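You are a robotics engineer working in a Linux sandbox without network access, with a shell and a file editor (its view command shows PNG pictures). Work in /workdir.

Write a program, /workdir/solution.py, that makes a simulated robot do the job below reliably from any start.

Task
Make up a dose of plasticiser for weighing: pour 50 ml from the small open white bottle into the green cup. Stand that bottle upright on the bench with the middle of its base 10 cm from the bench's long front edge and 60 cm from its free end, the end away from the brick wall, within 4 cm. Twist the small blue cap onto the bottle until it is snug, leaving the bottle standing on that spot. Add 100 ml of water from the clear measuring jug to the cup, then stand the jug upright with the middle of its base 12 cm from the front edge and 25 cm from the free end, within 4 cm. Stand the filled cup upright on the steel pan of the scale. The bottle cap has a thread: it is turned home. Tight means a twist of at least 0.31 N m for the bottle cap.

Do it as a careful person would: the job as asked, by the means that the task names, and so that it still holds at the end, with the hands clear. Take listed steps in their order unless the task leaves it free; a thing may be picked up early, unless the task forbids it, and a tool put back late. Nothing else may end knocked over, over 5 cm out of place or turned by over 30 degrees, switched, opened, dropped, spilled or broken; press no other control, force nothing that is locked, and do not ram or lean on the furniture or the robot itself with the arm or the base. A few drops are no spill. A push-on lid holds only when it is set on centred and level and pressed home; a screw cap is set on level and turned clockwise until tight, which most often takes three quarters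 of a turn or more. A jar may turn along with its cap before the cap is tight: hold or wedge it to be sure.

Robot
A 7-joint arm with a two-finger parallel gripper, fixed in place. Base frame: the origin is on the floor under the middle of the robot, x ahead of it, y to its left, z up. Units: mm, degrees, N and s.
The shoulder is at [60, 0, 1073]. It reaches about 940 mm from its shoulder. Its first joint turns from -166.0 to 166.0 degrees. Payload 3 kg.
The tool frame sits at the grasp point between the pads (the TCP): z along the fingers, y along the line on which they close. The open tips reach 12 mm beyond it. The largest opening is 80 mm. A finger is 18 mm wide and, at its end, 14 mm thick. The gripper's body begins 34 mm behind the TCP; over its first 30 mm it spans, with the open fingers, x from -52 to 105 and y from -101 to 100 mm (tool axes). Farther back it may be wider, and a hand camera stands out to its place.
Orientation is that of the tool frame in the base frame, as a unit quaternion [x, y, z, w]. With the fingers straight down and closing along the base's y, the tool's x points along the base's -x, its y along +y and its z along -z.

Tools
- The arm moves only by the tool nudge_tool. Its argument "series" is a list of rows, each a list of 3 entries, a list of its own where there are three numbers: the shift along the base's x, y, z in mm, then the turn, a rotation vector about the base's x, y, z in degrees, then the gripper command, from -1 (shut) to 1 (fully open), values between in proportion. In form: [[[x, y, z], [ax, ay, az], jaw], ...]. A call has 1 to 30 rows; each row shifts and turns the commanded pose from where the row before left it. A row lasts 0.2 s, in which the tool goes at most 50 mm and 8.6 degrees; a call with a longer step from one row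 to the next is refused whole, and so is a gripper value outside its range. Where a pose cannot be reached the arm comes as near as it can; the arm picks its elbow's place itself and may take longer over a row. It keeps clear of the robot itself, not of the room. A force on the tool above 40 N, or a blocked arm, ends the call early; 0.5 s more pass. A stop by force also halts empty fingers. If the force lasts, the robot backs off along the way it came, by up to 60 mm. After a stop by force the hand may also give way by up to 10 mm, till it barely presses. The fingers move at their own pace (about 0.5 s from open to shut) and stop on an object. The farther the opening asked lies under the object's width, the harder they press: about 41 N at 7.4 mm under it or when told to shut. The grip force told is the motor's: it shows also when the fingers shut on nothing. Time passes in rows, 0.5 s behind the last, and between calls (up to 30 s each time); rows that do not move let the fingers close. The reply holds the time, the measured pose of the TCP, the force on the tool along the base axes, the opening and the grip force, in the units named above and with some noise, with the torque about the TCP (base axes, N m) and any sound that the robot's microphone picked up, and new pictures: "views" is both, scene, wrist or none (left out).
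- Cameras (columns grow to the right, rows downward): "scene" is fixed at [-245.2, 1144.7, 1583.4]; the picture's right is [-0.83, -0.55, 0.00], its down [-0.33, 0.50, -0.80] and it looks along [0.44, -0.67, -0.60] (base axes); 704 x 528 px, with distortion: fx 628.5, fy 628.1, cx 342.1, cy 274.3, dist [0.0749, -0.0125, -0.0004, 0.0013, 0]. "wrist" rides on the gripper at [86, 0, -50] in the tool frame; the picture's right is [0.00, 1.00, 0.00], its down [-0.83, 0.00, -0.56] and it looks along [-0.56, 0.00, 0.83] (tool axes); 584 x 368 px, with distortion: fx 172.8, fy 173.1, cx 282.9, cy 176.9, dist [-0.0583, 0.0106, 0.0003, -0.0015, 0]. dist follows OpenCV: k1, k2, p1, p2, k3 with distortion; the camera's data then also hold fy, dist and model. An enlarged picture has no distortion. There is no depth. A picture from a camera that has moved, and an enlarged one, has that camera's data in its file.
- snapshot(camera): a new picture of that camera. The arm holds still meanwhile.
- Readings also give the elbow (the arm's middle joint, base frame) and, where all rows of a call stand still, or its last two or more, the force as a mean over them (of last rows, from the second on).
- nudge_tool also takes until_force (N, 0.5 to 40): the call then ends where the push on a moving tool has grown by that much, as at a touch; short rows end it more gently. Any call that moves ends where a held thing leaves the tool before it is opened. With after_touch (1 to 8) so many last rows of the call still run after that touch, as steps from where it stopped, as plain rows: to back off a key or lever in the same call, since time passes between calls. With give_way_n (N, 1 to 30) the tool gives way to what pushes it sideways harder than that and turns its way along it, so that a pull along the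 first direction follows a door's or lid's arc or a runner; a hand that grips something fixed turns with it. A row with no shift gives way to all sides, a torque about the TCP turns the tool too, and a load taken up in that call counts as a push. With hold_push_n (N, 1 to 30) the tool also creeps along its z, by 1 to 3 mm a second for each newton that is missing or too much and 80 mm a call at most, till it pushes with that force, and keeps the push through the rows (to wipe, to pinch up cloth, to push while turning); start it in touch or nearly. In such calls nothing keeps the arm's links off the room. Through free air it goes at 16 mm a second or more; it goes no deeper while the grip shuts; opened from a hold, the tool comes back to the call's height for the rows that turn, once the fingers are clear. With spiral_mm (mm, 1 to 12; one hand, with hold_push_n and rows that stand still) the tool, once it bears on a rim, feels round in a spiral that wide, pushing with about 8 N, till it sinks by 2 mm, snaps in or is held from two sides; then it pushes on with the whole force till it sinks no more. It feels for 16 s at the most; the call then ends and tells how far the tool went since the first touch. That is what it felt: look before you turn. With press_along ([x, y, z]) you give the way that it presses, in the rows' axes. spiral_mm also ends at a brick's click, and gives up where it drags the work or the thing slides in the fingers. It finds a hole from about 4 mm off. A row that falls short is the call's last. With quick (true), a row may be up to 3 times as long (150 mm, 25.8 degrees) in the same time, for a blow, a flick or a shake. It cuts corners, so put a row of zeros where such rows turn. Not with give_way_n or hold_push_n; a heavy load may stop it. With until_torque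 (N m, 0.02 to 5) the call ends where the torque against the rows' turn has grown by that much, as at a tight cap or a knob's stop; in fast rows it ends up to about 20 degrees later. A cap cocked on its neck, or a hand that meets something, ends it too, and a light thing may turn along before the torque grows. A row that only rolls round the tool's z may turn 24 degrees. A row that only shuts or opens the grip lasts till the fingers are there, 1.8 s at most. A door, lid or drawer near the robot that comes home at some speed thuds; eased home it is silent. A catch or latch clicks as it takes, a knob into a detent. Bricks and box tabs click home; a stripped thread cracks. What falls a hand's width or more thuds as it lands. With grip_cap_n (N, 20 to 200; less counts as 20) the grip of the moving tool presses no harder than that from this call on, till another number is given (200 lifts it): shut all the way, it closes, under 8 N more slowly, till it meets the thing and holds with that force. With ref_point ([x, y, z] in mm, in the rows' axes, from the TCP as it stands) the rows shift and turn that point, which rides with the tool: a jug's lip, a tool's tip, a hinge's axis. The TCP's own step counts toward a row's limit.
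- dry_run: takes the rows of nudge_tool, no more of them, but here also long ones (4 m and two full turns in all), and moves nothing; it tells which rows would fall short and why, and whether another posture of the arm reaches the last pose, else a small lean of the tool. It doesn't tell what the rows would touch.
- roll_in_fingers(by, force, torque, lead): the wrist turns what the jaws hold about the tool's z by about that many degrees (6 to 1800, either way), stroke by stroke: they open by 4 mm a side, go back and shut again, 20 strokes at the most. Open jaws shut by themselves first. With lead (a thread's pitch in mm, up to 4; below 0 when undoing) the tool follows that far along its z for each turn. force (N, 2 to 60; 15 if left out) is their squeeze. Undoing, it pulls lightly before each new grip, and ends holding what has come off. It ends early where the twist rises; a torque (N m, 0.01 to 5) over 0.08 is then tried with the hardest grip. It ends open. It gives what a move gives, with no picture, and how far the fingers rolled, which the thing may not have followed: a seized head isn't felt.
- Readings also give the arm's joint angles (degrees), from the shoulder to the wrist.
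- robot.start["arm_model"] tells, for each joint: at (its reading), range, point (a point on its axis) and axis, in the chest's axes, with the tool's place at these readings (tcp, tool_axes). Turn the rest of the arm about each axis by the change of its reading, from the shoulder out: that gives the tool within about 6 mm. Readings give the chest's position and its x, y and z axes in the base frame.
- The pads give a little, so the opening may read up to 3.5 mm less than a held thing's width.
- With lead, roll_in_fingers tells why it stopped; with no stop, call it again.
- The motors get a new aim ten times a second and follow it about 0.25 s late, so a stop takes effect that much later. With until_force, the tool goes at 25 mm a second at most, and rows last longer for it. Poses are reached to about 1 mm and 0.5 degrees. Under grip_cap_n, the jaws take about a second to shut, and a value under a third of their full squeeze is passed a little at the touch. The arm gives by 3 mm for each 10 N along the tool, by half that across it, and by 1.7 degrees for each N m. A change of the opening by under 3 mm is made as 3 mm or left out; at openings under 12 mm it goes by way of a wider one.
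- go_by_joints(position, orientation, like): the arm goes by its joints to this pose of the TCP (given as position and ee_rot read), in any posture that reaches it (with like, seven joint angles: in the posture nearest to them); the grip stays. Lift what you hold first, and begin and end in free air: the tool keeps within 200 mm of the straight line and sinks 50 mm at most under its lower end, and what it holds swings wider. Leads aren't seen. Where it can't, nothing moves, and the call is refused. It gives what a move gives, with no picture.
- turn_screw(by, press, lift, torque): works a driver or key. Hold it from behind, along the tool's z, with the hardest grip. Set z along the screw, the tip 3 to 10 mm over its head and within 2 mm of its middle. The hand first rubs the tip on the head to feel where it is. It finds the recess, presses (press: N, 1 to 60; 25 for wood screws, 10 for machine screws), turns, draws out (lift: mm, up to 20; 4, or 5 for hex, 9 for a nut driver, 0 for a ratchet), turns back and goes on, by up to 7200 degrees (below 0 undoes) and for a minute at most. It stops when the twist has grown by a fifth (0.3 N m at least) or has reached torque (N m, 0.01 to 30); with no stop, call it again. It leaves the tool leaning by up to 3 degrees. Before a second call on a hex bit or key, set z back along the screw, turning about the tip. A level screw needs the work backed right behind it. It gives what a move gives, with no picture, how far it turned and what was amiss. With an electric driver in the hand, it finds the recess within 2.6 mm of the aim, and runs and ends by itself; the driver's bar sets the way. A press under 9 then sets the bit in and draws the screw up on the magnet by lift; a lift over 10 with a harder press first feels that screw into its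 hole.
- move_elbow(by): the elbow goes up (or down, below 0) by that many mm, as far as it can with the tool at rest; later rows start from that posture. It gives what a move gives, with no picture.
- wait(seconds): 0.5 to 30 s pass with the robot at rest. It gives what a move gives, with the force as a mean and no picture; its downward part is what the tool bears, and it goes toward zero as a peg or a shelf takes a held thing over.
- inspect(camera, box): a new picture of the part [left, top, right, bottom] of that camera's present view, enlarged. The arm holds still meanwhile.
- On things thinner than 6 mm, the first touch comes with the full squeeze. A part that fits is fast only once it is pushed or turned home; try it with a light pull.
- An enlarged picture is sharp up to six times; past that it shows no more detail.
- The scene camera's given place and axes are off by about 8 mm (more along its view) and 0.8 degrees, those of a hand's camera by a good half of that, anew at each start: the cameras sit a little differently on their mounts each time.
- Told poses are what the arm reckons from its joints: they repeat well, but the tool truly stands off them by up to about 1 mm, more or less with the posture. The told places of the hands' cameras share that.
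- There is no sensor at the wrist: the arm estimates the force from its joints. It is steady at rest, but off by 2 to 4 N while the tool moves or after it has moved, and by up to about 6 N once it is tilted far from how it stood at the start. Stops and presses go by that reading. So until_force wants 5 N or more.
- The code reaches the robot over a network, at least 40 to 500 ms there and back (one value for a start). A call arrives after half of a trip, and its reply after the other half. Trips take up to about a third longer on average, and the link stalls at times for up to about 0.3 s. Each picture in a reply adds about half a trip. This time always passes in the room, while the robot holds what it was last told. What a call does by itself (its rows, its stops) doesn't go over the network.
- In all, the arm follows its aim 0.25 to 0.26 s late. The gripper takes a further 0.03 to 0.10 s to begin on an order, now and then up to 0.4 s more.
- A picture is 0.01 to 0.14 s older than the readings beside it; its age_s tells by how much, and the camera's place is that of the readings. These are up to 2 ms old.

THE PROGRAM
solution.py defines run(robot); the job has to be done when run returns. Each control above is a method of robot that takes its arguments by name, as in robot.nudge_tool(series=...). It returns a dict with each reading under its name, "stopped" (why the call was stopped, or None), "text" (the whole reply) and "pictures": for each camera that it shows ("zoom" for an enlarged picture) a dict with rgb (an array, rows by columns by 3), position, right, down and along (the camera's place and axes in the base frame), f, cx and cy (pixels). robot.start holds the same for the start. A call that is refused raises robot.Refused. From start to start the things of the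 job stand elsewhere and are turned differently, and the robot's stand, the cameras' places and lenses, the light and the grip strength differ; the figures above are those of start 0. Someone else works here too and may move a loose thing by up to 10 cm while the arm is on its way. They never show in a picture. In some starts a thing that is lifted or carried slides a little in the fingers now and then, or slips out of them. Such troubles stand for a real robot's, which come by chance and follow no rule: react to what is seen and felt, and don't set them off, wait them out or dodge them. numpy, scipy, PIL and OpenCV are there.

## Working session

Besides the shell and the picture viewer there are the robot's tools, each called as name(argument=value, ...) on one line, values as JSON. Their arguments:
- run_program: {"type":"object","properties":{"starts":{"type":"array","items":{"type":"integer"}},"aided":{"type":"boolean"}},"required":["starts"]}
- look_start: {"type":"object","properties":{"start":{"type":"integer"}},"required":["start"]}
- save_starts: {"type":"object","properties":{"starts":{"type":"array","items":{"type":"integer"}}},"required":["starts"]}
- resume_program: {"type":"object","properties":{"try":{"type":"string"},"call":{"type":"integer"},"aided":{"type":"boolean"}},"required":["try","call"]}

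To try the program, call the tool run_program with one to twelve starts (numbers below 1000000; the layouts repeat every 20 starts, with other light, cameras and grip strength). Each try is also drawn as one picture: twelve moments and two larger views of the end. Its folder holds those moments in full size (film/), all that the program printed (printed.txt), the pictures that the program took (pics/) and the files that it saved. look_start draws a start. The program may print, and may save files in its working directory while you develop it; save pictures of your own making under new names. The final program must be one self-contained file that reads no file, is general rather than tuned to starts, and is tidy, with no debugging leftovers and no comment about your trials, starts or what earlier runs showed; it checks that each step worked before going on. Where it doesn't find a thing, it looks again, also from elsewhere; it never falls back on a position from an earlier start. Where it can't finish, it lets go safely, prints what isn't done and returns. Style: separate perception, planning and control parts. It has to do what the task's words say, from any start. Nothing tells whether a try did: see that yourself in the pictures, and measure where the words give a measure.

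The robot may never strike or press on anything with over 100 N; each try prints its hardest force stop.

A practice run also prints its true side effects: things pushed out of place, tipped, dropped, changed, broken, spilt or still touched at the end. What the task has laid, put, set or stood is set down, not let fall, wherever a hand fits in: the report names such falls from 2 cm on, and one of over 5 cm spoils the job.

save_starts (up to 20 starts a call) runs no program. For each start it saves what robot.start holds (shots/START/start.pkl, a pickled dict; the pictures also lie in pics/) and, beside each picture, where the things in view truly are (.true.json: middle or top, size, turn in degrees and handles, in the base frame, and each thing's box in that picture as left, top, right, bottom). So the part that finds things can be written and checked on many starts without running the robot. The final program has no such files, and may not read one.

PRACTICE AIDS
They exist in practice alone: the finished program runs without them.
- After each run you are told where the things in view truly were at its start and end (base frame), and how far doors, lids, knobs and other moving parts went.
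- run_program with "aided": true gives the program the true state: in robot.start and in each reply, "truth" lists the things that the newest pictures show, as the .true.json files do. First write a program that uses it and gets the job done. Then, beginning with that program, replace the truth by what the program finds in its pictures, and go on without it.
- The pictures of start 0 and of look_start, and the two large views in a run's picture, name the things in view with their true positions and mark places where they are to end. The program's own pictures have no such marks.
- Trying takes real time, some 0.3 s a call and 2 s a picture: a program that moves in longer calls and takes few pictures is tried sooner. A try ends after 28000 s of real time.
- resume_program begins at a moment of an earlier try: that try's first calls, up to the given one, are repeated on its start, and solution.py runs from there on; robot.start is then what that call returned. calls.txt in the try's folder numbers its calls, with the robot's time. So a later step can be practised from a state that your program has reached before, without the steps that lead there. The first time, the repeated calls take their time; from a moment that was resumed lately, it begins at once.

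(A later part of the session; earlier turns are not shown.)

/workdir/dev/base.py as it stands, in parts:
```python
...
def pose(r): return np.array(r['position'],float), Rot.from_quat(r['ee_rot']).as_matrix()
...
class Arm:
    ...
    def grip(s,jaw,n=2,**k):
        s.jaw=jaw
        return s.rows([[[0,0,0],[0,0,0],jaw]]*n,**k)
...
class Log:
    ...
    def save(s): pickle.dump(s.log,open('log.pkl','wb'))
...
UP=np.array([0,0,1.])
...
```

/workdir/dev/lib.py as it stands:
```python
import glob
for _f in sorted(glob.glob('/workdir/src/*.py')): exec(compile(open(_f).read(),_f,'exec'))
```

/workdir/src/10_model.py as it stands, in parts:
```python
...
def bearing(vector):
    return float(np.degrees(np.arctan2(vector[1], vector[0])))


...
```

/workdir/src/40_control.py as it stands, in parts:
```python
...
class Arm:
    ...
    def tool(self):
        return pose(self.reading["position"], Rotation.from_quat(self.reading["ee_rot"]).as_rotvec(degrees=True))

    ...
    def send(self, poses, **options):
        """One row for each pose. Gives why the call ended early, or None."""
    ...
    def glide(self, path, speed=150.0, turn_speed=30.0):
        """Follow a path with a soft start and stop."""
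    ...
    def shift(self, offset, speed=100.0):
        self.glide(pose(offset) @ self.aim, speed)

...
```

View /tmp/m.png

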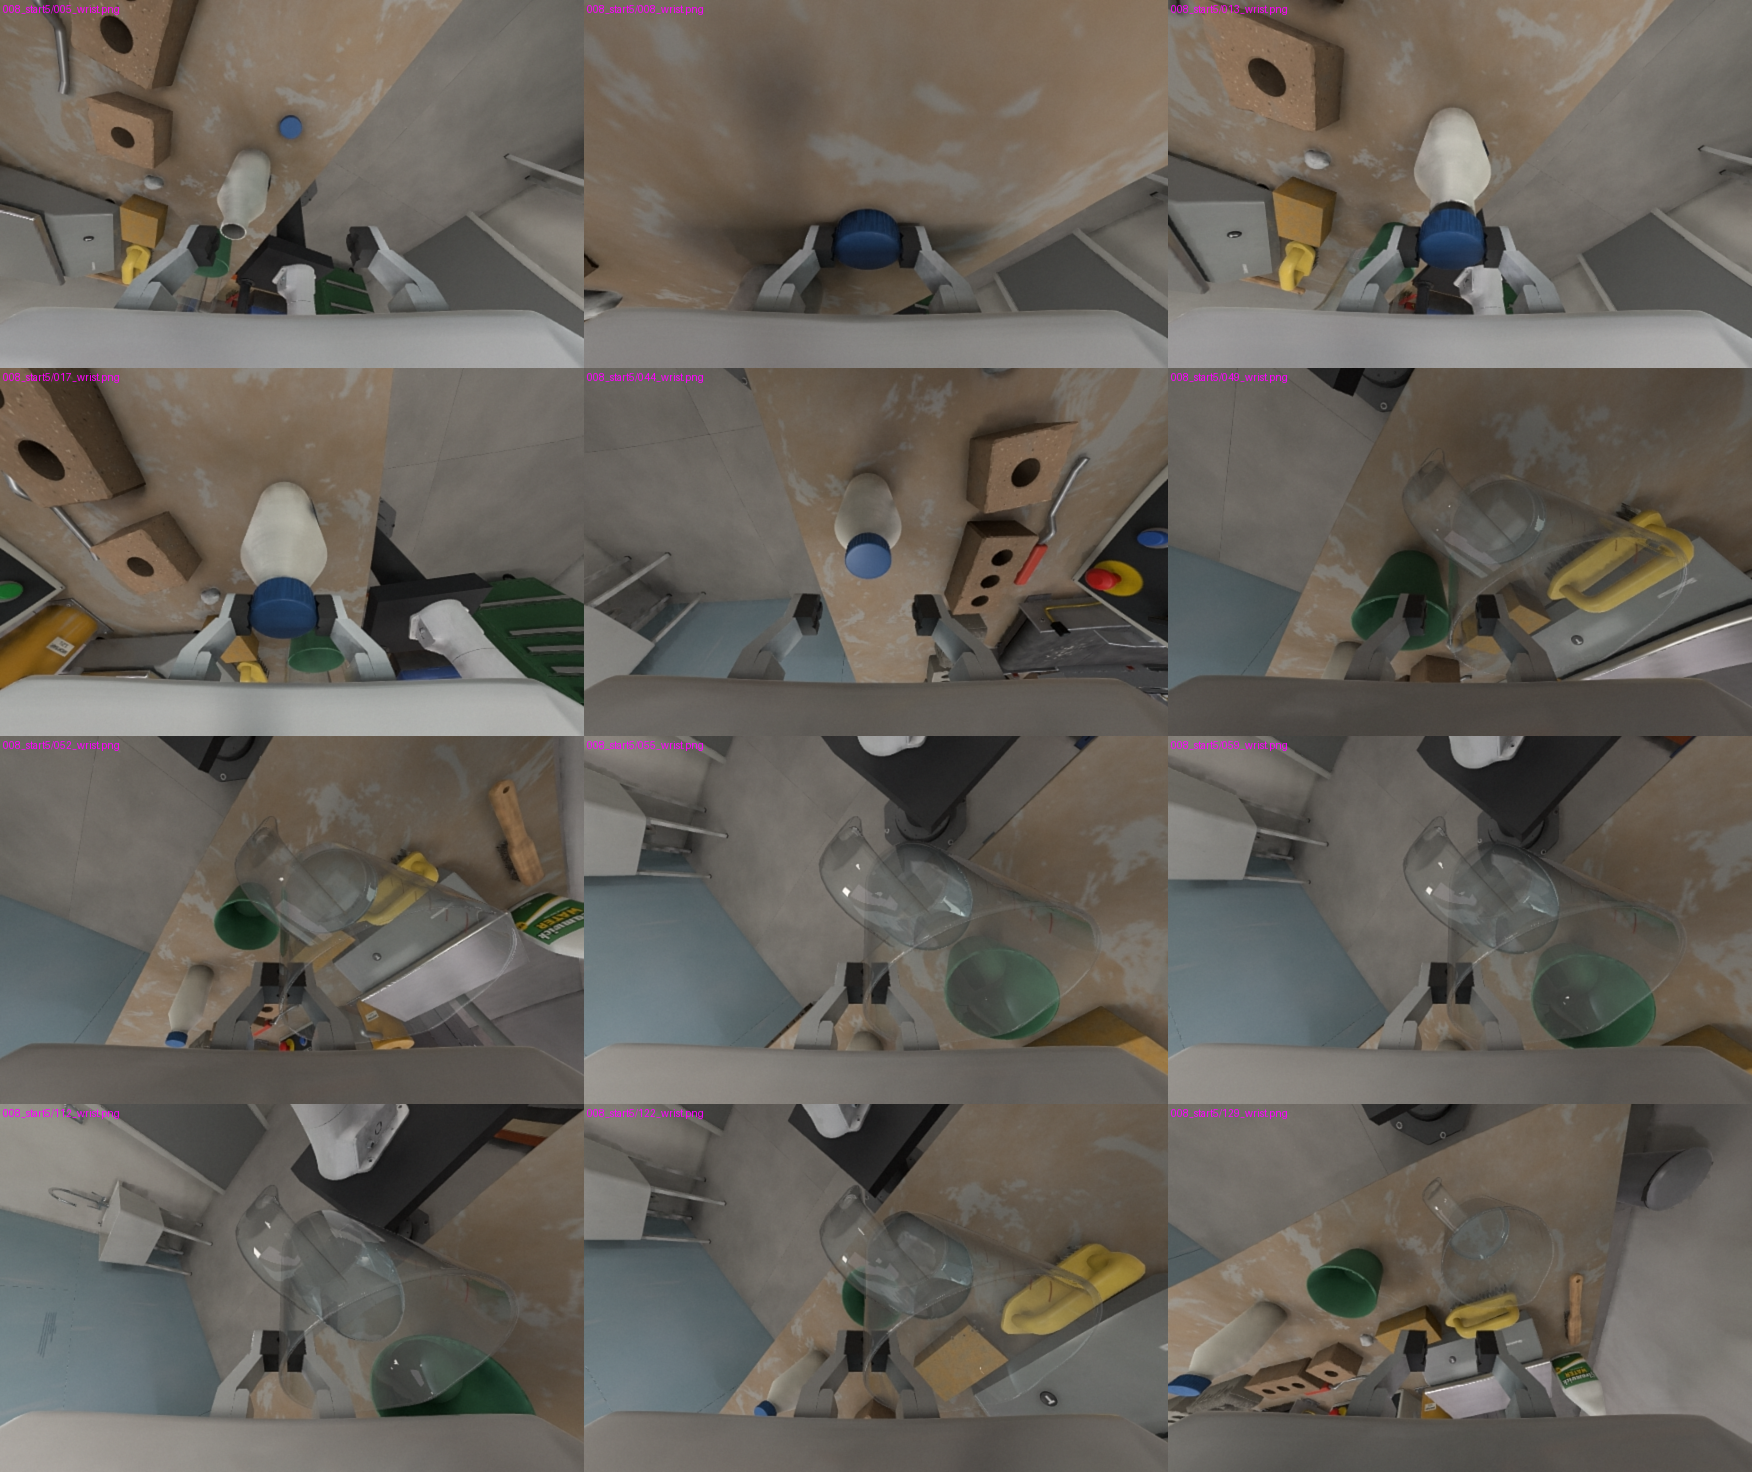

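```bash
cd /workdir; cut -c1-230 runs/009_start5/printed.txt
```

```text
push 1025.0 [547.8, 441.0, 1028.1] [-0.7, 0.6, 8.2] [-0.12, -0.04, 0.05] 36.5 -149.7 [([548.0, 441.0, 1022.0], 0.0)] [([547.0, 440.0, 932.0], 10.0)] None []
push 1022.9 [547.9, 441.0, 1022.8] [-0.9, 0.8, 1.5] [-0.04, -0.13, -0.07] 36.5 -149.5 [([548.0, 441.0, 1017.0], 1.0)] [([547.0, 440.0, 933.0], 10.0)] None []
push 1018.9 [547.9, 441.0, 1020.0] [-1.1, -0.3, 3.8] [0.0, -0.04, -0.02] 36.5 -149.4 [([548.0, 441.0, 1014.0], 1.0)] [([548.0, 441.0, 933.0], 10.0)] None []
push 1015.6 [548.0, 441.2, 1019.9] [-1.6, -0.9, 9.4] [0.0, -0.11, -0.02] 36.5 -149.3 [([548.0, 441.0, 1014.0], 1.0)] [([548.0, 441.0, 933.0], 10.0)] None []
push 1013.9 [548.3, 441.5, 1019.9] [-2.0, -1.4, 13.3] [0.0, -0.17, -0.01] 36.5 -149.2 [([548.0, 442.0, 1014.0], 1.0)] [([548.0, 441.0, 933.0], 10.0)] None []
push 1013.4 [548.3, 441.5, 1019.8] [-2.0, -1.4, 13.1] [0.01, -0.21, 0.0] 36.5 -149.2 [([548.0, 442.0, 1014.0], 1.0)] [([548.0, 441.0, 933.0], 10.0)] None []
run [548.7, 441.7, 1016.7] [2.3, 2.1, 11.9] [-0.08, 0.02, -0.05] 36.5 19.5 [([549.0, 442.0, 1011.0], -178.0)] [([549.0, 442.0, 933.0], 3.0)] None []
push 1007.4 [548.9, 441.9, 1016.7] [0.2, 0.5, 18.6] [-0.06, 0.03, -0.06] 36.5 19.6 [([549.0, 442.0, 1011.0], -178.0)] [([549.0, 442.0, 932.0], 3.0)] None []
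push 1003.4 [549.0, 442.0, 1016.6] [-1.5, -1.3, 25.5] [-0.05, 0.0, -0.04] 36.5 19.6 [([549.0, 442.0, 1011.0], -178.0)] [([549.0, 442.0, 932.0], 3.0)] None []
push 1001.1 [549.0, 442.1, 1016.6] [-2.6, -2.2, 28.9] [-0.03, 0.0, -0.06] 36.5 19.7 [([549.0, 442.0, 1011.0], -178.0)] [([549.0, 442.0, 932.0], 3.0)] None []
push 999.9 [549.0, 442.0, 1016.6] [-0.5, -0.8, 30.3] [-0.02, 0.04, -0.06] 36.5 19.7 [([549.0, 442.0, 1011.0], -178.0)] [([549.0, 442.0, 932.0], 3.0)] None []
push 999.1 [549.0, 442.0, 1016.6] [-0.6, -0.9, 32.0] [0.0, 0.04, -0.04] 36.5 19.7 [([549.0, 442.0, 1011.0], -178.0)] [([549.0, 442.0, 932.0], 3.0)] None []
tw [549.1, 442.1, 1016.4] [-1.9, -1.7, 31.8] [0.11, -0.02, -0.11] 36.5 31.0 [([549.0, 442.0, 1011.0], 170.0)] [([549.0, 442.0, 932.0], 3.0)] None []
tw [549.2, 442.1, 1016.2] [-2.8, -0.9, 31.4] [-0.03, -0.08, 0.03] 36.5 42.4 [([549.0, 442.0, 1011.0], 159.0)] [([549.0, 442.0, 932.0], 3.0)] None []
tw [549.2, 442.1, 1016.2] [-2.1, 0.0, 29.1] [-0.24, 0.0, -0.13] 36.5 54.3 [([549.0, 442.0, 1011.0], 146.0)] [([549.0, 442.0, 932.0], 3.0)] None []
tw [549.3, 442.1, 1016.0] [-2.1, 0.0, 28.9] [-0.21, -0.06, 0.07] 36.5 65.5 [([549.0, 442.0, 1011.0], 135.0)] [([549.0, 442.0, 932.0], 3.0)] None []
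tw [549.2, 442.1, 1015.8] [-1.2, -0.3, 28.3] [-0.09, 0.13, 0.02] 36.5 77.1 [([549.0, 442.0, 1010.0], 123.0)] [([549.0, 442.0, 932.0], 3.0)] None []
tw [549.0, 442.0, 1015.4] [-0.9, -0.6, 29.0] [-0.33, -0.03, 0.11] 36.5 88.7 [([549.0, 442.0, 1010.0], 110.0)] [([549.0, 442.0, 932.0], 3.0)] None []
tw [549.0, 442.1, 1015.3] [-0.3, -0.7, 28.8] [-0.09, 0.1, 0.25] 36.5 99.7 [([549.0, 442.0, 1010.0], 99.0)] [([549.0, 442.0, 932.0], 2.0)] None []
tw [549.3, 441.7, 1015.3] [-0.8, -0.8, 29.9] [-0.14, 0.21, 0.23] 36.5 111.0 [([549.0, 442.0, 1010.0], 87.0)] [([549.0, 442.0, 932.0], -9.0)] None []
relax [548.8, 440.4, 1015.4] [1.2, 1.0, 4.5] [0.21, -0.06, -0.07] 36.5 111.4 [([549.0, 441.0, 1010.0], 87.0)] [([549.0, 441.0, 933.0], -10.0)] None []
free [548.3, 440.7, 1014.8] [-0.1, 0.6, 0.8] [-0.04, 0.02, -0.05] 52.5 -60.0 [([548.0, 441.0, 1010.0], 87.0)] [([548.0, 441.0, 932.0], -10.0)] None []
free [548.2, 440.9, 1015.3] [-1.0, 0.5, 1.2] [0.15, -0.18, 0.07] 52.5 -48.9 [([548.0, 441.0, 1010.0], 87.0)] [([548.0, 441.0, 932.0], -10.0)] None []
free [548.1, 440.9, 1015.1] [-0.5, 0.4, 0.9] [0.11, -0.09, -0.07] 52.5 -37.6 [([548.0, 441.0, 1010.0], 87.0)] [([548.0, 441.0, 932.0], -10.0)] None []
free [548.1, 440.8, 1014.7] [-1.1, 0.9, 0.6] [0.0, -0.08, -0.1] 52.5 -26.0 [([548.0, 441.0, 1010.0], 87.0)] [([548.0, 441.0, 932.0], -10.0)] None []
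free [547.9, 441.0, 1014.6] [-0.6, 0.4, 1.6] [0.01, -0.08, -0.09] 52.5 -14.8 [([548.0, 441.0, 1010.0], 87.0)] [([548.0, 441.0, 932.0], -10.0)] None []
regrip [548.2, 440.8, 1014.6] [-0.4, 0.2, 1.6] [0.05, -0.09, -0.1] 36.8 -14.9 [([548.0, 441.0, 1010.0], 87.0)] [([548.0, 441.0, 933.0], -10.0)] None []
push 1011.3 [548.2, 440.8, 1014.6] [-1.6, -1.0, 8.7] [0.03, -0.02, -0.09] 36.8 -14.9 [([548.0, 441.0, 1010.0], 87.0)] [([548.0, 441.0, 932.0], -10.0)] None []
push 1009.4 [548.3, 440.9, 1014.6] [-2.1, -1.8, 12.4] [0.01, 0.04, -0.09] 36.8 -14.9 [([548.0, 441.0, 1010.0], 87.0)] [([548.0, 441.0, 932.0], -10.0)] None []
push 1008.6 [548.3, 440.9, 1014.6] [-2.0, -1.6, 12.3] [-0.02, 0.01, -0.09] 36.8 -14.9 [([548.0, 441.0, 1010.0], 87.0)] [([548.0, 441.0, 932.0], -10.0)] None []
push 1007.8 [548.4, 441.0, 1014.6] [-2.5, -2.0, 14.2] [0.0, 0.03, -0.09] 36.8 -14.9 [([548.0, 441.0, 1010.0], 87.0)] [([548.0, 441.0, 933.0], -10.0)] None []
tw 15 [549.2, 442.3, 1014.6] [-1.5, -0.4, 12.1] [-0.01, -0.16, 0.0] 36.8 -3.9 [([549.0, 442.0, 1010.0], 75.0)] [([549.0, 442.0, 932.0], -21.0)] None []
tw 15 [549.1, 441.9, 1014.6] [1.0, 1.1, 11.7] [0.08, -0.13, 0.13] 36.8 7.8 [([549.0, 442.0, 1010.0], 63.0)] [([549.0, 442.0, 932.0], -33.0)] None []
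tw 15 [549.0, 442.3, 1014.6] [0.1, 0.1, 11.7] [0.13, -0.04, 0.14] 36.8 19.5 [([549.0, 442.0, 1010.0], 51.0)] [([549.0, 442.0, 932.0], -45.0)] None []
tw 15 [549.3, 442.4, 1014.6] [0.9, 1.1, 10.8] [0.02, -0.04, 0.21] 36.8 30.9 [([549.0, 442.0, 1010.0], 39.0)] [([549.0, 442.0, 932.0], -57.0)] None []
tw 15 [549.4, 442.5, 1014.6] [-0.4, 2.5, 11.8] [0.02, -0.04, 0.08] 36.8 42.2 [([549.0, 442.0, 1010.0], 27.0)] [([549.0, 442.0, 932.0], -69.0)] None []
push 1003.9 [549.3, 442.4, 1014.6] [1.0, 1.7, 18.3] [-0.02, 0.05, 0.02] 36.8 42.4 [([549.0, 442.0, 1010.0], 27.0)] [([549.0, 442.0, 932.0], -69.0)] None []
push 1001.9 [549.3, 442.4, 1014.6] [0.3, 1.0, 21.8] [-0.03, 0.05, 0.0] 36.8 42.4 [([549.0, 442.0, 1010.0], 27.0)] [([549.0, 442.0, 932.0], -69.0)] None []
push 1000.9 [549.3, 442.5, 1014.6] [-0.3, 0.6, 23.4] [-0.04, 0.03, -0.02] 36.8 42.5 [([549.0, 442.0, 1010.0], 27.0)] [([549.0, 442.0, 932.0], -69.0)] None []
push 1000.4 [549.3, 442.5, 1014.5] [-0.2, 0.6, 23.5] [-0.05, 0.01, -0.05] 36.8 42.5 [([549.0, 442.0, 1010.0], 27.0)] [([549.0, 442.0, 932.0], -69.0)] None []
push 1000.0 [549.4, 442.5, 1014.5] [-0.6, 0.2, 25.2] [-0.05, 0.03, -0.04] 36.8 42.5 [([549.0, 442.0, 1010.0], 27.0)] [([549.0, 442.0, 932.0], -69.0)] None []
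tw 25 [549.9, 442.6, 1012.8] [0.7, 1.6, 23.0] [-0.01, 0.13, 0.14] 36.5 54.0 [([549.0, 443.0, 1010.0], 19.0)] [([549.0, 443.0, 932.0], -77.0)] None []
tw 25 [550.1, 442.0, 1013.0] [1.7, 2.5, 22.7] [-0.2, 0.03, 0.06] 36.5 65.2 [([550.0, 442.0, 1010.0], 7.0)] [([550.0, 442.0, 933.0], -89.0)] None []
tw 25 [549.9, 441.8, 1012.9] [0.0, -0.5, 22.8] [-0.2, 0.03, 0.12] 36.5 76.7 [([550.0, 442.0, 1010.0], -5.0)] [([550.0, 442.0, 932.0], -101.0)] None []
tw 25 [549.9, 441.3, 1012.9] [0.3, -0.4, 21.1] [-0.15, 0.06, 0.14] 36.5 88.3 [([550.0, 442.0, 1010.0], -17.0)] [([550.0, 442.0, 932.0], -113.0)] None []
tw 25 [549.8, 441.5, 1012.9] [0.5, 0.8, 22.0] [-0.1, 0.22, 0.26] 36.5 99.7 [([550.0, 442.0, 1010.0], -29.0)] [([550.0, 442.0, 932.0], -125.0)] None []
push 996.4 [549.8, 441.6, 1012.8] [0.1, -1.4, 28.6] [-0.11, 0.25, 0.17] 36.5 99.9 [([550.0, 442.0, 1010.0], -29.0)] [([550.0, 442.0, 932.0], -125.0)] None []
push 994.7 [549.9, 441.6, 1012.8] [-1.2, -0.5, 30.3] [-0.12, 0.23, 0.13] 36.5 99.9 [([550.0, 442.0, 1010.0], -29.0)] [([550.0, 442.0, 932.0], -125.0)] None []
push 993.6 [549.9, 441.7, 1012.8] [-1.9, -1.3, 33.5] [-0.09, 0.26, 0.11] 36.5 100.0 [([550.0, 442.0, 1010.0], -29.0)] [([550.0, 442.0, 932.0], -125.0)] None []
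tw 34 [550.0, 442.7, 1012.4] [0.7, 0.1, 30.4] [0.0, 0.16, 0.32] 36.5 111.1 [([550.0, 443.0, 1010.0], -40.0)] [([550.0, 443.0, 932.0], -136.0)] None []
tw 34 [550.2, 442.9, 1012.4] [0.5, -0.6, 29.7] [-0.11, 0.09, 0.4] 36.5 118.4 [([550.0, 443.0, 1010.0], -52.0)] [([550.0, 443.0, 932.0], -147.0)] None []
tw 34 [551.3, 441.9, 1012.2] [2.1, 0.4, 33.0] [-0.13, -0.17, 0.28] 36.5 118.5 [([551.0, 442.0, 1010.0], -64.0)] [([551.0, 442.0, 932.0], -159.0)] None []
tw 34 [551.6, 440.5, 1012.3] [3.0, -1.0, 35.4] [0.0, -0.12, 0.34] 36.5 118.4 [([552.0, 441.0, 1010.0], -76.0)] [([552.0, 441.0, 932.0], -169.0)] None []
tw 34 [551.4, 441.9, 1012.2] [-0.7, 1.6, 0.3] [0.09, 0.02, 0.02] 36.8 118.8 [([551.0, 442.0, 1011.0], -79.0)] [([551.0, 441.0, 933.0], -172.0)] stopped in row 2: the force on the tool passed its limit at 40 N (the readings are fro
relax [551.8, 440.8, 1012.1] [-1.0, 0.7, 2.1] [0.08, 0.04, -0.02] 36.5 118.7 [([552.0, 441.0, 1010.0], -79.0)] [([552.0, 441.0, 933.0], -172.0)] None []
```

```bash
cd /workdir; cat > solution.py <<'E'
import sys
sys.path.insert(0,'/workdir/dev')
from world import *
from base import Log, brief
np.set_printoptions(precision=2,suppress=True)
def run(robot):
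    robot=Log(robot)
    try: go(robot)
    finally: robot.save()
def T(r,n): return [(t['centre'],t['yaw']) for t in r.get('truth',[]) if t['name']==n]
def go(robot):
    a=Arm(robot)
    def say(x):
        r=a.reading; print(x,r['position'],r['force'][2],r['wrist_torque'][2],r['joint angles'][6],T(r,'bottle cap'),T(r,'plasticiser bottle'),(r['stopped'] or '')[:30],[l for l in r['text'].split('\n') if 'sound' in l])
    def twist(n,step,drop=0.,**k):
        p=a.aim[:3,3]
        return a.send(np.stack([pose(p-drop*m/n*UP)@pose(turn=[0,0,-step*m])@pose(-p)@a.aim for m in range(1,n+1)]),**k)
    def push(F):
        for i in range(6):
            d=np.clip((F-a.reading['force'][2])*0.5,-12,12)
            if abs(d)<0.6: break
            a.send(np.stack([pose(-d*UP)@a.aim]*2))
        say(f'push {a.aim[2,3]:.1f}')
    def regrip():
        z=a.reading['position'][2]
        a.shift((z-a.aim[2,3])*UP); a.grip(52.); a.shift(10*UP); a.aim=a.tool; n=int((a.reading['joint angles'][6]+150)/20); twist(n,-20)
        for th in (0.1,0.15,0.2):
            twist(8,1.5,until_torque=th); say(f'free {th}')
        a.glide(pose(np.r_[a.reading['position'][:2],z]-a.aim[:3,3])@a.aim); a.grip(0.); say('regrip')
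    a.shift(-6*UP,10); a.shift(-6*UP,10); push(12)
    twist(17,15,4.5,views='wrist'); say('run')
    regrip()
    for F in (20,34):
      for th in (0.2,0.25,0.3,0.35,0.4,0.45,0.5,0.6):
        z=a.reading['position'][2]
        a.shift((z-a.aim[2,3])*UP); 
        push(F)
        c=twist(20 if th==0.2 and F==20 else 8,1.5,until_torque=th,views='wrist'); say(f'tw {F} {th}')
        if a.reading['joint angles'][6]>95: regrip()
    z=a.reading['position'][2]
    a.shift((z-a.aim[2,3])*UP); say('relax'); a.grip(52.); a.shift(50*UP)
E
```

```text
(no output)
```

resume_program(try="runs/008_start5", call=11, aided=true)

```text
start 5: the program ran to its end; ended at 156 s after 88 calls; force stops 0; side effects: none; picture: runs/010_start5/film.png
truly, at the start (base frame, mm): plasticiser bottle middle [547.0, 440.0, 932.0], turned 10.0 degrees; mixing cup middle [280.0, 426.0, 893.0], turned 0.0 degrees; front of the bench top [700.0, 440.0, 850.0], turned 0.0 degrees; measuring jug middle [144.0, 438.0, 922.0], turned -96.0 degrees; bench scale pan top [140.0, 866.0, 955.0], turned 0.0 degrees
truly, at the end (base frame, mm): plasticiser bottle middle [553.0, 453.0, 932.0], turned -126.0 degrees; mixing cup middle [280.0, 426.0, 893.0], turned 0.0 degrees; front of the bench top [700.0, 440.0, 850.0], turned 0.0 degrees; measuring jug middle [144.0, 438.0, 922.0], turned -96.0 degrees; bench scale pan top [140.0, 866.0, 955.0], turned 0.0 degrees; bottle cap middle [553.0, 453.0, 1010.0], turned -35.0 degrees; half brick middle [520.0, 641.0, 878.0], turned 8.0 degrees; mortar dropping middle [400.0, 606.0, 861.0], turned 100.0 degrees; face brick middle [710.0, 651.0, 878.0], turned -4.0 degrees; masonry sponge middle [270.0, 606.0, 873.0]; jointing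 iron middle [643.0, 761.0, 864.0], turned 178.0 degrees; belt direction switch middle [585.0, 887.0, 990.0], turned to 40.0 degrees (shut -40.0, open 40.0)
truly, parts that move: bench scale tare button slides from 0 (shut) to 2 (open) mm: -0 at the start, -0 to -0 on the way, -0 at the end; belt direction switch turns from -40 (shut) to 40 (open) degrees: 40 at the start, 40 to 40 on the way, 40 at the end; power isolator turns from -90 (shut) to 0 (open) degrees: 0 at the start, 0 to 0 on the way, 0 at the end; belt speed dial turns from -60 (shut) to 60 (open) degrees: 0 at the start, 0 to 0 on the way, 0 at the end
.5 [550.2, 443.2, 1015.6] 18.9 0.14 -39.9 [([550.0, 444.0, 1010.0], 39.0)] [([550.0, 444.0, 932.0], -56.0)]  []
push 1006.3 [550.3, 443.2, 1015.6] 19.7 -0.1 -39.6 [([550.0, 444.0, 1010.0], 39.0)] [([550.0, 444.0, 932.0], -57.0)]  []
tw 20 0.6 [550.5, 443.3, 1015.7] 19.0 0.18 -28.6 [([551.0, 444.0, 1010.0], 27.0)] [([551.0, 444.0, 932.0], -68.0)]  []
push 997.8 [550.4, 443.2, 1015.6] 33.0 0.13 -28.4 [([550.0, 444.0, 1010.0], 27.0)] [([551.0, 444.0, 932.0], -69.0)]  []
tw 34 0.2 [550.7, 443.7, 1015.6] 4.9 0.0 -24.5 [([551.0, 445.0, 1010.0], 23.0)] [([551.0, 444.0, 933.0], -69.0)] stopped in row 5: the torque g []
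push 998.7 [550.9, 443.8, 1015.5] 33.3 0.02 -24.5 [([551.0, 445.0, 1010.0], 23.0)] [([551.0, 445.0, 932.0], -69.0)]  []
tw 34 0.25 [551.5, 446.0, 1015.1] 5.5 0.05 -20.8 [([552.0, 447.0, 1010.0], 20.0)] [([552.0, 447.0, 933.0], -73.0)] stopped in row 4: the torque g []
push 998.1 [551.4, 446.3, 1014.9] 34.0 -0.01 -20.8 [([552.0, 447.0, 1010.0], 20.0)] [([552.0, 447.0, 933.0], -73.0)]  []
tw 34 0.3 [551.9, 448.1, 1015.1] 5.6 0.05 -17.8 [([552.0, 449.0, 1010.0], 17.0)] [([552.0, 449.0, 932.0], -75.0)] stopped in row 3: the torque g []
push 997.8 [552.5, 449.0, 1014.8] 34.3 0.04 -17.9 [([553.0, 450.0, 1010.0], 17.0)] [([552.0, 449.0, 933.0], -76.0)]  []
tw 34 0.35 [553.5, 450.7, 1014.5] 6.6 -0.05 -12.2 [([554.0, 451.0, 1010.0], 11.0)] [([554.0, 451.0, 932.0], -81.0)] stopped in row 5: the torque g []
push 998.0 [553.7, 450.9, 1014.4] 33.3 0.01 -12.3 [([554.0, 451.0, 1010.0], 11.0)] [([554.0, 451.0, 932.0], -81.0)]  []
tw 34 0.4 [554.6, 453.4, 1014.1] 31.5 0.29 -1.0 [([555.0, 454.0, 1010.0], 0.0)] [([555.0, 454.0, 932.0], -91.0)]  []
push 997.0 [553.4, 451.7, 1014.3] 34.0 0.03 -0.7 [([554.0, 452.0, 1010.0], 0.0)] [([554.0, 452.0, 932.0], -92.0)]  []
tw 34 0.45 [554.0, 453.2, 1010.0] 26.9 0.25 10.7 [([554.0, 453.0, 1010.0], -10.0)] [([554.0, 453.0, 932.0], -101.0)]  []
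push 994.1 [553.6, 452.4, 1010.2] 32.9 0.02 11.2 [([553.0, 452.0, 1010.0], -11.0)] [([553.0, 452.0, 932.0], -102.0)]  []
tw 34 0.5 [554.2, 453.1, 1010.0] 31.1 0.2 22.5 [([554.0, 453.0, 1010.0], -22.0)] [([554.0, 453.0, 932.0], -113.0)]  []
push 993.0 [553.5, 451.9, 1010.1] 34.5 0.11 22.9 [([554.0, 452.0, 1010.0], -23.0)] [([553.0, 452.0, 932.0], -114.0)]  []
tw 34 0.6 [554.3, 453.2, 1009.9] 33.4 0.22 34.0 [([554.0, 453.0, 1010.0], -34.0)] [([554.0, 453.0, 932.0], -125.0)]  []
relax [553.5, 451.7, 1010.1] 5.3 -0.04 34.4 [([553.0, 452.0, 1010.0], -34.0)] [([553.0, 452.0, 932.0], -125.0)]  []
```

```bash
cd /workdir; cut -c1-200 runs/010_start5/printed.txt
```

```text
push 1014.5 [548.1, 441.4, 1019.8] 11.2 0.11 -149.2 [([548.0, 442.0, 1014.0], 1.0)] [([548.0, 441.0, 933.0], 10.0)]  []
run [549.7, 441.8, 1016.0] 10.8 -0.13 91.4 [([549.0, 442.0, 1010.0], 107.0)] [([549.0, 442.0, 932.0], -2.0)]  []
free 0.1 [548.6, 441.1, 1025.4] 0.8 -0.09 -125.2 [([548.0, 441.0, 1010.0], 107.0)] [([548.0, 441.0, 932.0], -1.0)]  []
free 0.15 [548.5, 441.4, 1025.3] 0.5 -0.01 -115.4 [([548.0, 441.0, 1010.0], 107.0)] [([548.0, 441.0, 932.0], -1.0)] stopped in row 8: the torque g []
free 0.2 [548.7, 441.1, 1025.1] 0.6 0.01 -104.4 [([548.0, 441.0, 1010.0], 107.0)] [([548.0, 441.0, 932.0], -1.0)]  []
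regrip [548.8, 441.0, 1015.9] 2.7 0.06 -104.2 [([548.0, 442.0, 1010.0], 107.0)] [([548.0, 442.0, 933.0], -1.0)]  []
push 1006.9 [548.9, 441.3, 1015.9] 19.2 0.04 -104.0 [([548.0, 442.0, 1010.0], 107.0)] [([548.0, 442.0, 932.0], -1.0)]  []
tw 20 0.2 [549.6, 442.2, 1015.8] 2.8 -0.05 -98.1 [([549.0, 443.0, 1010.0], 101.0)] [([549.0, 443.0, 933.0], 0.0)] stopped in row 6: the torque g []
push 1005.6 [549.6, 442.3, 1015.8] 20.0 -0.14 -98.0 [([549.0, 443.0, 1010.0], 101.0)] [([549.0, 443.0, 932.0], 0.0)]  []
tw 20 0.25 [549.5, 442.4, 1015.8] 2.6 0.08 -95.8 [([549.0, 443.0, 1010.0], 99.0)] [([549.0, 443.0, 932.0], 0.0)] stopped in row 3: the torque g []
push 1005.9 [550.1, 442.7, 1015.6] 19.5 0.04 -95.6 [([550.0, 443.0, 1010.0], 99.0)] [([550.0, 443.0, 932.0], 0.0)]  []
tw 20 0.3 [550.9, 443.9, 1015.5] 17.7 0.14 -84.7 [([550.0, 444.0, 1010.0], 87.0)] [([551.0, 444.0, 932.0], -10.0)]  []
push 1006.1 [549.9, 443.3, 1015.6] 19.4 0.01 -84.5 [([550.0, 444.0, 1010.0], 87.0)] [([549.0, 444.0, 933.0], -10.0)]  []
tw 20 0.35 [550.6, 444.0, 1015.4] 18.5 0.3 -73.5 [([550.0, 444.0, 1010.0], 75.0)] [([550.0, 444.0, 932.0], -22.0)]  []
push 1005.4 [550.1, 443.7, 1015.4] 20.9 0.08 -73.2 [([550.0, 444.0, 1010.0], 75.0)] [([550.0, 444.0, 932.0], -22.0)]  []
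tw 20 0.4 [550.3, 443.9, 1015.4] 21.3 0.23 -62.1 [([550.0, 444.0, 1010.0], 63.0)] [([550.0, 444.0, 932.0], -33.0)]  []
push 1006.0 [550.3, 443.4, 1015.6] 19.5 -0.06 -61.9 [([550.0, 444.0, 1010.0], 63.0)] [([550.0, 444.0, 932.0], -33.0)]  []
tw 20 0.45 [550.4, 443.6, 1015.6] 19.3 0.26 -51.3 [([550.0, 444.0, 1010.0], 51.0)] [([550.0, 444.0, 932.0], -44.0)]  []
push 1005.8 [550.3, 443.3, 1015.6] 19.2 -0.02 -51.0 [([550.0, 444.0, 1010.0], 51.0)] [([550.0, 444.0, 932.0], -45.0)]  []
tw 20 0.5 [550.2, 443.2, 1015.6] 18.9 0.14 -39.9 [([550.0, 444.0, 1010.0], 39.0)] [([550.0, 444.0, 932.0], -56.0)]  []
push 1006.3 [550.3, 443.2, 1015.6] 19.7 -0.1 -39.6 [([550.0, 444.0, 1010.0], 39.0)] [([550.0, 444.0, 932.0], -57.0)]  []
tw 20 0.6 [550.5, 443.3, 1015.7] 19.0 0.18 -28.6 [([551.0, 444.0, 1010.0], 27.0)] [([551.0, 444.0, 932.0], -68.0)]  []
push 997.8 [550.4, 443.2, 1015.6] 33.0 0.13 -28.4 [([550.0, 444.0, 1010.0], 27.0)] [([551.0, 444.0, 932.0], -69.0)]  []
tw 34 0.2 [550.7, 443.7, 1015.6] 4.9 0.0 -24.5 [([551.0, 445.0, 1010.0], 23.0)] [([551.0, 444.0, 933.0], -69.0)] stopped in row 5: the torque g []
push 998.7 [550.9, 443.8, 1015.5] 33.3 0.02 -24.5 [([551.0, 445.0, 1010.0], 23.0)] [([551.0, 445.0, 932.0], -69.0)]  []
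tw 34 0.25 [551.5, 446.0, 1015.1] 5.5 0.05 -20.8 [([552.0, 447.0, 1010.0], 20.0)] [([552.0, 447.0, 933.0], -73.0)] stopped in row 4: the torque g []
push 998.1 [551.4, 446.3, 1014.9] 34.0 -0.01 -20.8 [([552.0, 447.0, 1010.0], 20.0)] [([552.0, 447.0, 933.0], -73.0)]  []
tw 34 0.3 [551.9, 448.1, 1015.1] 5.6 0.05 -17.8 [([552.0, 449.0, 1010.0], 17.0)] [([552.0, 449.0, 932.0], -75.0)] stopped in row 3: the torque g []
push 997.8 [552.5, 449.0, 1014.8] 34.3 0.04 -17.9 [([553.0, 450.0, 1010.0], 17.0)] [([552.0, 449.0, 933.0], -76.0)]  []
tw 34 0.35 [553.5, 450.7, 1014.5] 6.6 -0.05 -12.2 [([554.0, 451.0, 1010.0], 11.0)] [([554.0, 451.0, 932.0], -81.0)] stopped in row 5: the torque g []
push 998.0 [553.7, 450.9, 1014.4] 33.3 0.01 -12.3 [([554.0, 451.0, 1010.0], 11.0)] [([554.0, 451.0, 932.0], -81.0)]  []
tw 34 0.4 [554.6, 453.4, 1014.1] 31.5 0.29 -1.0 [([555.0, 454.0, 1010.0], 0.0)] [([555.0, 454.0, 932.0], -91.0)]  []
push 997.0 [553.4, 451.7, 1014.3] 34.0 0.03 -0.7 [([554.0, 452.0, 1010.0], 0.0)] [([554.0, 452.0, 932.0], -92.0)]  []
tw 34 0.45 [554.0, 453.2, 1010.0] 26.9 0.25 10.7 [([554.0, 453.0, 1010.0], -10.0)] [([554.0, 453.0, 932.0], -101.0)]  []
push 994.1 [553.6, 452.4, 1010.2] 32.9 0.02 11.2 [([553.0, 452.0, 1010.0], -11.0)] [([553.0, 452.0, 932.0], -102.0)]  []
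tw 34 0.5 [554.2, 453.1, 1010.0] 31.1 0.2 22.5 [([554.0, 453.0, 1010.0], -22.0)] [([554.0, 453.0, 932.0], -113.0)]  []
push 993.0 [553.5, 451.9, 1010.1] 34.5 0.11 22.9 [([554.0, 452.0, 1010.0], -23.0)] [([553.0, 452.0, 932.0], -114.0)]  []
tw 34 0.6 [554.3, 453.2, 1009.9] 33.4 0.22 34.0 [([554.0, 453.0, 1010.0], -34.0)] [([554.0, 453.0, 932.0], -125.0)]  []
relax [553.5, 451.7, 1010.1] 5.3 -0.04 34.4 [([553.0, 452.0, 1010.0], -34.0)] [([553.0, 452.0, 932.0], -125.0)]  []
```

```bash
cd /workdir; python3 - <<'E'
s=open('solution.py').read()
i=s.index("    for F in (20,34):")
s=s[:i]+'''    rows=[]
    for rep in range(4):
        push(35)
        for i in range(22):
            twist(2,0.75,views='wrist'); r=a.reading
            print('D',rep,round(bearing(a.tool[:3,0]),2),r['wrist_torque'],r['force'],T(r,'bottle cap'),T(r,'plasticiser bottle'),r['position'][2],(r['stopped'] or '')[:40])
            if r['stopped'] or r['force'][2]<31: push(35)
        push(33)
        twist(12,-2.5,views='wrist'); say('loosened')
    z=a.reading['position'][2]
    a.shift((z-a.aim[2,3])*UP); say('relax'); a.grip(52.); a.shift(50*UP)
'''
s=s.replace("twist(17,15,4.5,views='wrist')","twist(17,14.5,4.5,views='wrist')").replace("for th in (0.1,0.15,0.2):\n            twist(8,1.5,until_torque=th); say(f'free {th}')","for th in range(10):\n            twist(2,.75); say(f'free {th}')")
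open('solution.py','w').write(s)
E
```

```text
(no output)
```

resume_program(try="runs/008_start5", call=11, aided=true)

```text
start 5: the program ran to its end; ended at 183 s after 120 calls; force stops 0; side effects: none; picture: runs/011_start5/film.png
truly, at the start (base frame, mm): plasticiser bottle middle [547.0, 440.0, 932.0], turned 10.0 degrees; mixing cup middle [280.0, 426.0, 893.0], turned 0.0 degrees; front of the bench top [700.0, 440.0, 850.0], turned 0.0 degrees; measuring jug middle [144.0, 438.0, 922.0], turned -96.0 degrees; bench scale pan top [140.0, 866.0, 955.0], turned 0.0 degrees
truly, at the end (base frame, mm): plasticiser bottle middle [548.0, 441.0, 932.0], turned 15.0 degrees; mixing cup middle [280.0, 426.0, 893.0], turned 0.0 degrees; front of the bench top [700.0, 440.0, 850.0], turned 0.0 degrees; measuring jug middle [144.0, 438.0, 922.0], turned -96.0 degrees; bench scale pan top [140.0, 866.0, 955.0], turned 0.0 degrees; bottle cap middle [548.0, 441.0, 1010.0], turned 105.0 degrees; half brick middle [520.0, 641.0, 878.0], turned 8.0 degrees; mortar dropping middle [400.0, 606.0, 861.0], turned 100.0 degrees; face brick middle [710.0, 651.0, 878.0], turned -4.0 degrees; masonry sponge middle [270.0, 606.0, 873.0]; jointing iron middle [643.0, 761.0, 864.0], turned 178.0 degrees
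truly, parts that move: bench scale tare button slides from 0 (shut) to 2 (open) mm: -0 at the start, -0 to -0 on the way, -0 at the end; power isolator turns from -90 (shut) to 0 (open) degrees: 0 at the start, 0 to 0 on the way, 0 at the end; belt direction switch turns from -40 (shut) to 40 (open) degrees: 40 at the start, 40 to 40 on the way, 40 at the end
5.1] [([550.0, 444.0, 1010.0], 101.0)] [([550.0, 444.0, 932.0], 11.0)] 1014.4 
D 3 -28.83 [0.19, -0.18, 0.3] [-1.3, 2.4, 34.8] [([550.0, 444.0, 1010.0], 100.0)] [([550.0, 444.0, 932.0], 10.0)] 1014.4 
D 3 -30.27 [0.06, -0.14, 0.3] [-0.5, 2.7, 34.3] [([550.0, 444.0, 1010.0], 98.0)] [([550.0, 444.0, 932.0], 9.0)] 1014.4 
D 3 -31.69 [0.05, -0.02, 0.34] [-0.7, 2.2, 34.5] [([550.0, 444.0, 1010.0], 97.0)] [([550.0, 444.0, 932.0], 7.0)] 1014.4 
D 3 -33.36 [0.11, -0.15, 0.27] [-0.1, 2.5, 34.5] [([550.0, 444.0, 1010.0], 95.0)] [([550.0, 444.0, 932.0], 6.0)] 1014.4 
D 3 -35.06 [0.07, -0.14, 0.17] [-0.5, 1.2, 34.6] [([550.0, 444.0, 1010.0], 93.0)] [([550.0, 444.0, 932.0], 4.0)] 1014.4 
D 3 -36.62 [-0.04, -0.34, 0.21] [-0.8, 1.1, 34.6] [([550.0, 444.0, 1010.0], 92.0)] [([550.0, 444.0, 932.0], 2.0)] 1014.4 
D 3 -37.82 [0.14, -0.14, 0.26] [-0.3, 0.8, 33.9] [([550.0, 444.0, 1010.0], 91.0)] [([550.0, 444.0, 932.0], 1.0)] 1014.4 
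D 3 -39.27 [0.1, -0.08, 0.28] [0.0, 0.4, 34.3] [([550.0, 444.0, 1010.0], 89.0)] [([550.0, 444.0, 932.0], 0.0)] 1014.4 
D 3 -40.75 [0.15, -0.14, 0.19] [0.3, 0.0, 33.9] [([550.0, 444.0, 1010.0], 88.0)] [([550.0, 444.0, 932.0], -2.0)] 1014.6 
D 3 -42.31 [0.12, -0.15, 0.1] [0.1, 0.8, 33.0] [([550.0, 444.0, 1010.0], 86.0)] [([550.0, 444.0, 932.0], -3.0)] 1014.6 
D 3 -44.05 [-0.26, -0.13, 0.13] [1.2, 2.9, 31.6] [([550.0, 443.0, 1010.0], 84.0)] [([550.0, 444.0, 932.0], -5.0)] 1014.5 
D 3 -45.54 [-0.03, -0.12, 0.18] [1.6, 4.0, 32.4] [([550.0, 443.0, 1010.0], 83.0)] [([550.0, 443.0, 932.0], -7.0)] 1014.5 
D 3 -47.03 [-0.06, -0.47, 0.4] [-1.6, 1.9, 33.4] [([551.0, 443.0, 1010.0], 81.0)] [([551.0, 443.0, 932.0], -8.0)] 1014.5 
D 3 -48.57 [-0.04, -0.41, 0.33] [0.1, 0.3, 33.3] [([551.0, 443.0, 1010.0], 80.0)] [([551.0, 443.0, 932.0], -10.0)] 1014.6 
D 3 -50.06 [-0.18, -0.4, 0.25] [0.4, 0.3, 33.2] [([550.0, 443.0, 1010.0], 78.0)] [([550.0, 443.0, 932.0], -11.0)] 1014.6 
D 3 -51.18 [-0.07, -0.39, 0.3] [-0.6, 1.2, 33.1] [([550.0, 443.0, 1010.0], 77.0)] [([550.0, 443.0, 932.0], -12.0)] 1014.6 
D 3 -52.72 [-0.06, -0.44, 0.28] [-0.7, 1.3, 33.5] [([550.0, 443.0, 1010.0], 76.0)] [([550.0, 443.0, 932.0], -14.0)] 1014.6 
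push 996.2 [549.5, 443.3, 1014.6] 33.5 0.28 -72.7 [([550.0, 443.0, 1010.0], 76.0)] [([550.0, 443.0, 932.0], -14.0)]  []
loosened [549.7, 443.6, 1014.6] 34.3 -0.15 -99.6 [([551.0, 444.0, 1010.0], 104.0)] [([551.0, 444.0, 932.0], 14.0)]  []
relax [547.7, 441.1, 1015.1] 2.1 -0.02 -100.6 [([548.0, 441.0, 1011.0], 105.0)] [([548.0, 440.0, 933.0], 15.0)]  []
```

```bash
cd /workdir; grep -v '^D' runs/011_start5/printed.txt | cut -c1-170; python3 - <<'E'
import re,numpy as np
for rep in range(4):
    out=[]
    for l in open('runs/011_start5/printed.txt'):
        if l.startswith(f'D {rep}'):
            v=[float(x) for x in re.findall(r'-?\d+\.?\d*',l.split('stopped')[0])]
            out.append((v[1],(v[11]-v[15])%360,v[15],v[4],v[7]))
    o=np.array(out); print(rep,'rel',o[:,1].astype(int)); print(' bottle',o[:,2].astype(int)); print(' tz',(o[:,3]*100).astype(int)); print(' Fz',o[:,4].astype(int))
E
```

```text
push 1014.6 [548.4, 441.4, 1019.8] 11.2 0.06 -149.2 [([548.0, 442.0, 1014.0], 1.0)] [([548.0, 441.0, 933.0], 10.0)]  []
run [549.4, 441.8, 1015.9] 11.1 -0.08 83.6 [([549.0, 442.0, 1010.0], 115.0)] [([549.0, 442.0, 932.0], -1.0)]  []
free 0 [548.2, 441.1, 1025.3] 0.7 -0.03 -124.4 [([548.0, 441.0, 1011.0], 115.0)] [([548.0, 441.0, 932.0], -1.0)]  []
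free 1 [548.3, 441.0, 1025.2] 1.0 -0.03 -122.8 [([548.0, 441.0, 1011.0], 115.0)] [([548.0, 441.0, 932.0], -1.0)]  []
free 2 [548.3, 441.0, 1025.2] 1.1 -0.05 -121.5 [([548.0, 441.0, 1011.0], 115.0)] [([548.0, 441.0, 932.0], -1.0)]  []
free 3 [548.3, 440.9, 1025.2] 1.0 0.01 -120.3 [([548.0, 441.0, 1011.0], 115.0)] [([548.0, 441.0, 932.0], -1.0)]  []
free 4 [548.4, 440.8, 1025.1] 0.4 0.03 -118.8 [([548.0, 441.0, 1011.0], 115.0)] [([548.0, 441.0, 932.0], -1.0)]  []
free 5 [548.4, 440.8, 1025.1] 0.7 0.05 -117.5 [([548.0, 441.0, 1011.0], 115.0)] [([548.0, 441.0, 932.0], -1.0)]  []
free 6 [548.3, 441.0, 1025.0] 1.0 -0.1 -115.8 [([548.0, 441.0, 1011.0], 115.0)] [([548.0, 441.0, 932.0], -1.0)]  []
free 7 [548.4, 440.8, 1024.9] 0.9 -0.07 -114.5 [([548.0, 441.0, 1011.0], 115.0)] [([548.0, 441.0, 932.0], -1.0)]  []
free 8 [548.5, 440.8, 1024.9] 1.2 0.01 -112.9 [([548.0, 441.0, 1011.0], 115.0)] [([548.0, 441.0, 932.0], -1.0)]  []
free 9 [548.3, 440.9, 1024.8] 0.7 0.06 -111.7 [([548.0, 441.0, 1011.0], 115.0)] [([548.0, 441.0, 932.0], -1.0)]  []
regrip [548.1, 441.2, 1015.9] 1.9 0.0 -111.4 [([548.0, 441.0, 1011.0], 115.0)] [([548.0, 441.0, 933.0], -1.0)]  []
push 997.6 [548.1, 441.6, 1015.6] 35.2 0.01 -111.1 [([549.0, 442.0, 1010.0], 115.0)] [([549.0, 442.0, 932.0], 0.0)]  []
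push 997.6 [548.9, 442.7, 1015.1] 32.7 0.23 -81.4 [([549.0, 442.0, 1010.0], 84.0)] [([549.0, 442.0, 932.0], -7.0)]  []
loosened [548.1, 442.9, 1015.3] 33.6 -0.28 -108.0 [([549.0, 443.0, 1010.0], 112.0)] [([549.0, 443.0, 932.0], 21.0)]  []
push 996.2 [548.1, 442.8, 1015.3] 35.3 -0.12 -108.1 [([549.0, 443.0, 1010.0], 112.0)] [([549.0, 443.0, 932.0], 22.0)]  []
push 996.2 [549.7, 443.6, 1014.6] 32.8 0.37 -78.4 [([550.0, 443.0, 1010.0], 81.0)] [([550.0, 443.0, 932.0], -8.0)]  []
loosened [549.3, 444.2, 1014.6] 34.7 -0.4 -105.4 [([550.0, 444.0, 1010.0], 110.0)] [([550.0, 444.0, 932.0], 20.0)]  []
push 996.2 [549.3, 444.2, 1014.6] 34.7 -0.4 -105.4 [([550.0, 444.0, 1010.0], 110.0)] [([550.0, 444.0, 932.0], 20.0)]  []
push 996.2 [549.7, 443.3, 1014.5] 33.2 0.23 -75.9 [([550.0, 443.0, 1010.0], 79.0)] [([550.0, 443.0, 932.0], -11.0)]  []
loosened [549.5, 443.9, 1014.4] 34.1 -0.33 -102.1 [([550.0, 444.0, 1010.0], 107.0)] [([550.0, 444.0, 932.0], 17.0)]  []
push 996.2 [549.5, 443.9, 1014.4] 34.1 -0.33 -102.1 [([550.0, 444.0, 1010.0], 107.0)] [([550.0, 444.0, 932.0], 17.0)]  []
push 996.2 [549.5, 443.3, 1014.6] 33.5 0.28 -72.7 [([550.0, 443.0, 1010.0], 76.0)] [([550.0, 443.0, 932.0], -14.0)]  []
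loosened [549.7, 443.6, 1014.6] 34.3 -0.15 -99.6 [([551.0, 444.0, 1010.0], 104.0)] [([551.0, 444.0, 932.0], 14.0)]  []
relax [547.7, 441.1, 1015.1] 2.1 -0.02 -100.6 [([548.0, 441.0, 1011.0], 105.0)] [([548.0, 440.0, 933.0], 15.0)]  []
0 rel [115 113 112 110 109 107 106 104 103 102 100  99  97  96  95  94  93  91
  91  90  91  91]
 bottle [-1 -1 -1 -1 -1 -1 -1 -1 -1 -1 -1 -1 -1 -1 -1 -2 -2 -2 -3 -4 -6 -7]
 tz [ -1  -1   5 -10   3  10  19  10  15  15  10  14  39  10  16  24  33  24
  42  20  32  23]
 Fz [35 35 35 35 35 34 34 34 34 34 34 35 34 34 34 34 33 33 33 33 33 32]
1 rel [91 90 90 89 90 90 89 90 90 89 90 90 90 89 90 89 90 89 90 89 90 89]
 bottle [21 20 19 18 16 15 14 12 11 10  8  6  5  4  2  1 -1 -2 -4 -5 -7 -8]
 tz [43 33 25 27 40 32 36 37 46 32 28 25 25 38 40 38 42 35 35 35  6 37]
 Fz [35 35 34 34 33 34 34 34 34 33 33 32 33 32 32 33 33 32 32 32 32 32]
2 rel [90 89 90 89 90 89 90 89 90 89 90 89 90 89 90 89 90 89 90 89 90 90]
 bottle [ 20  19  17  16  14  13  11  10   8   7   5   4   2   1  -1  -2  -4  -5
  -7  -8 -10 -11]
 tz [ 9 20 34 25 28 26 25 34 36 34 42 40 32 26 21 27 39 23 33 20 26 23]
 Fz [35 35 33 35 34 33 34 34 34 34 34 34 34 33 34 33 33 33 33 33 33 33]
3 rel [90 89 90 89 90 90 89 90 89 89 90 90 89 90 89 89 90 89 90 89 89 90]
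 bottle [ 17  16  14  13  11  10   9   7   6   4   2   1   0  -2  -3  -5  -7  -8
 -10 -11 -12 -14]
 tz [18 36 21 28 33 30 30 34 27 17 21 26 28 19 10 13 18 40 33 25 30 28]
 Fz [34 34 34 34 35 34 34 34 34 34 34 33 34 33 33 31 32 33 33 33 33 33]
```

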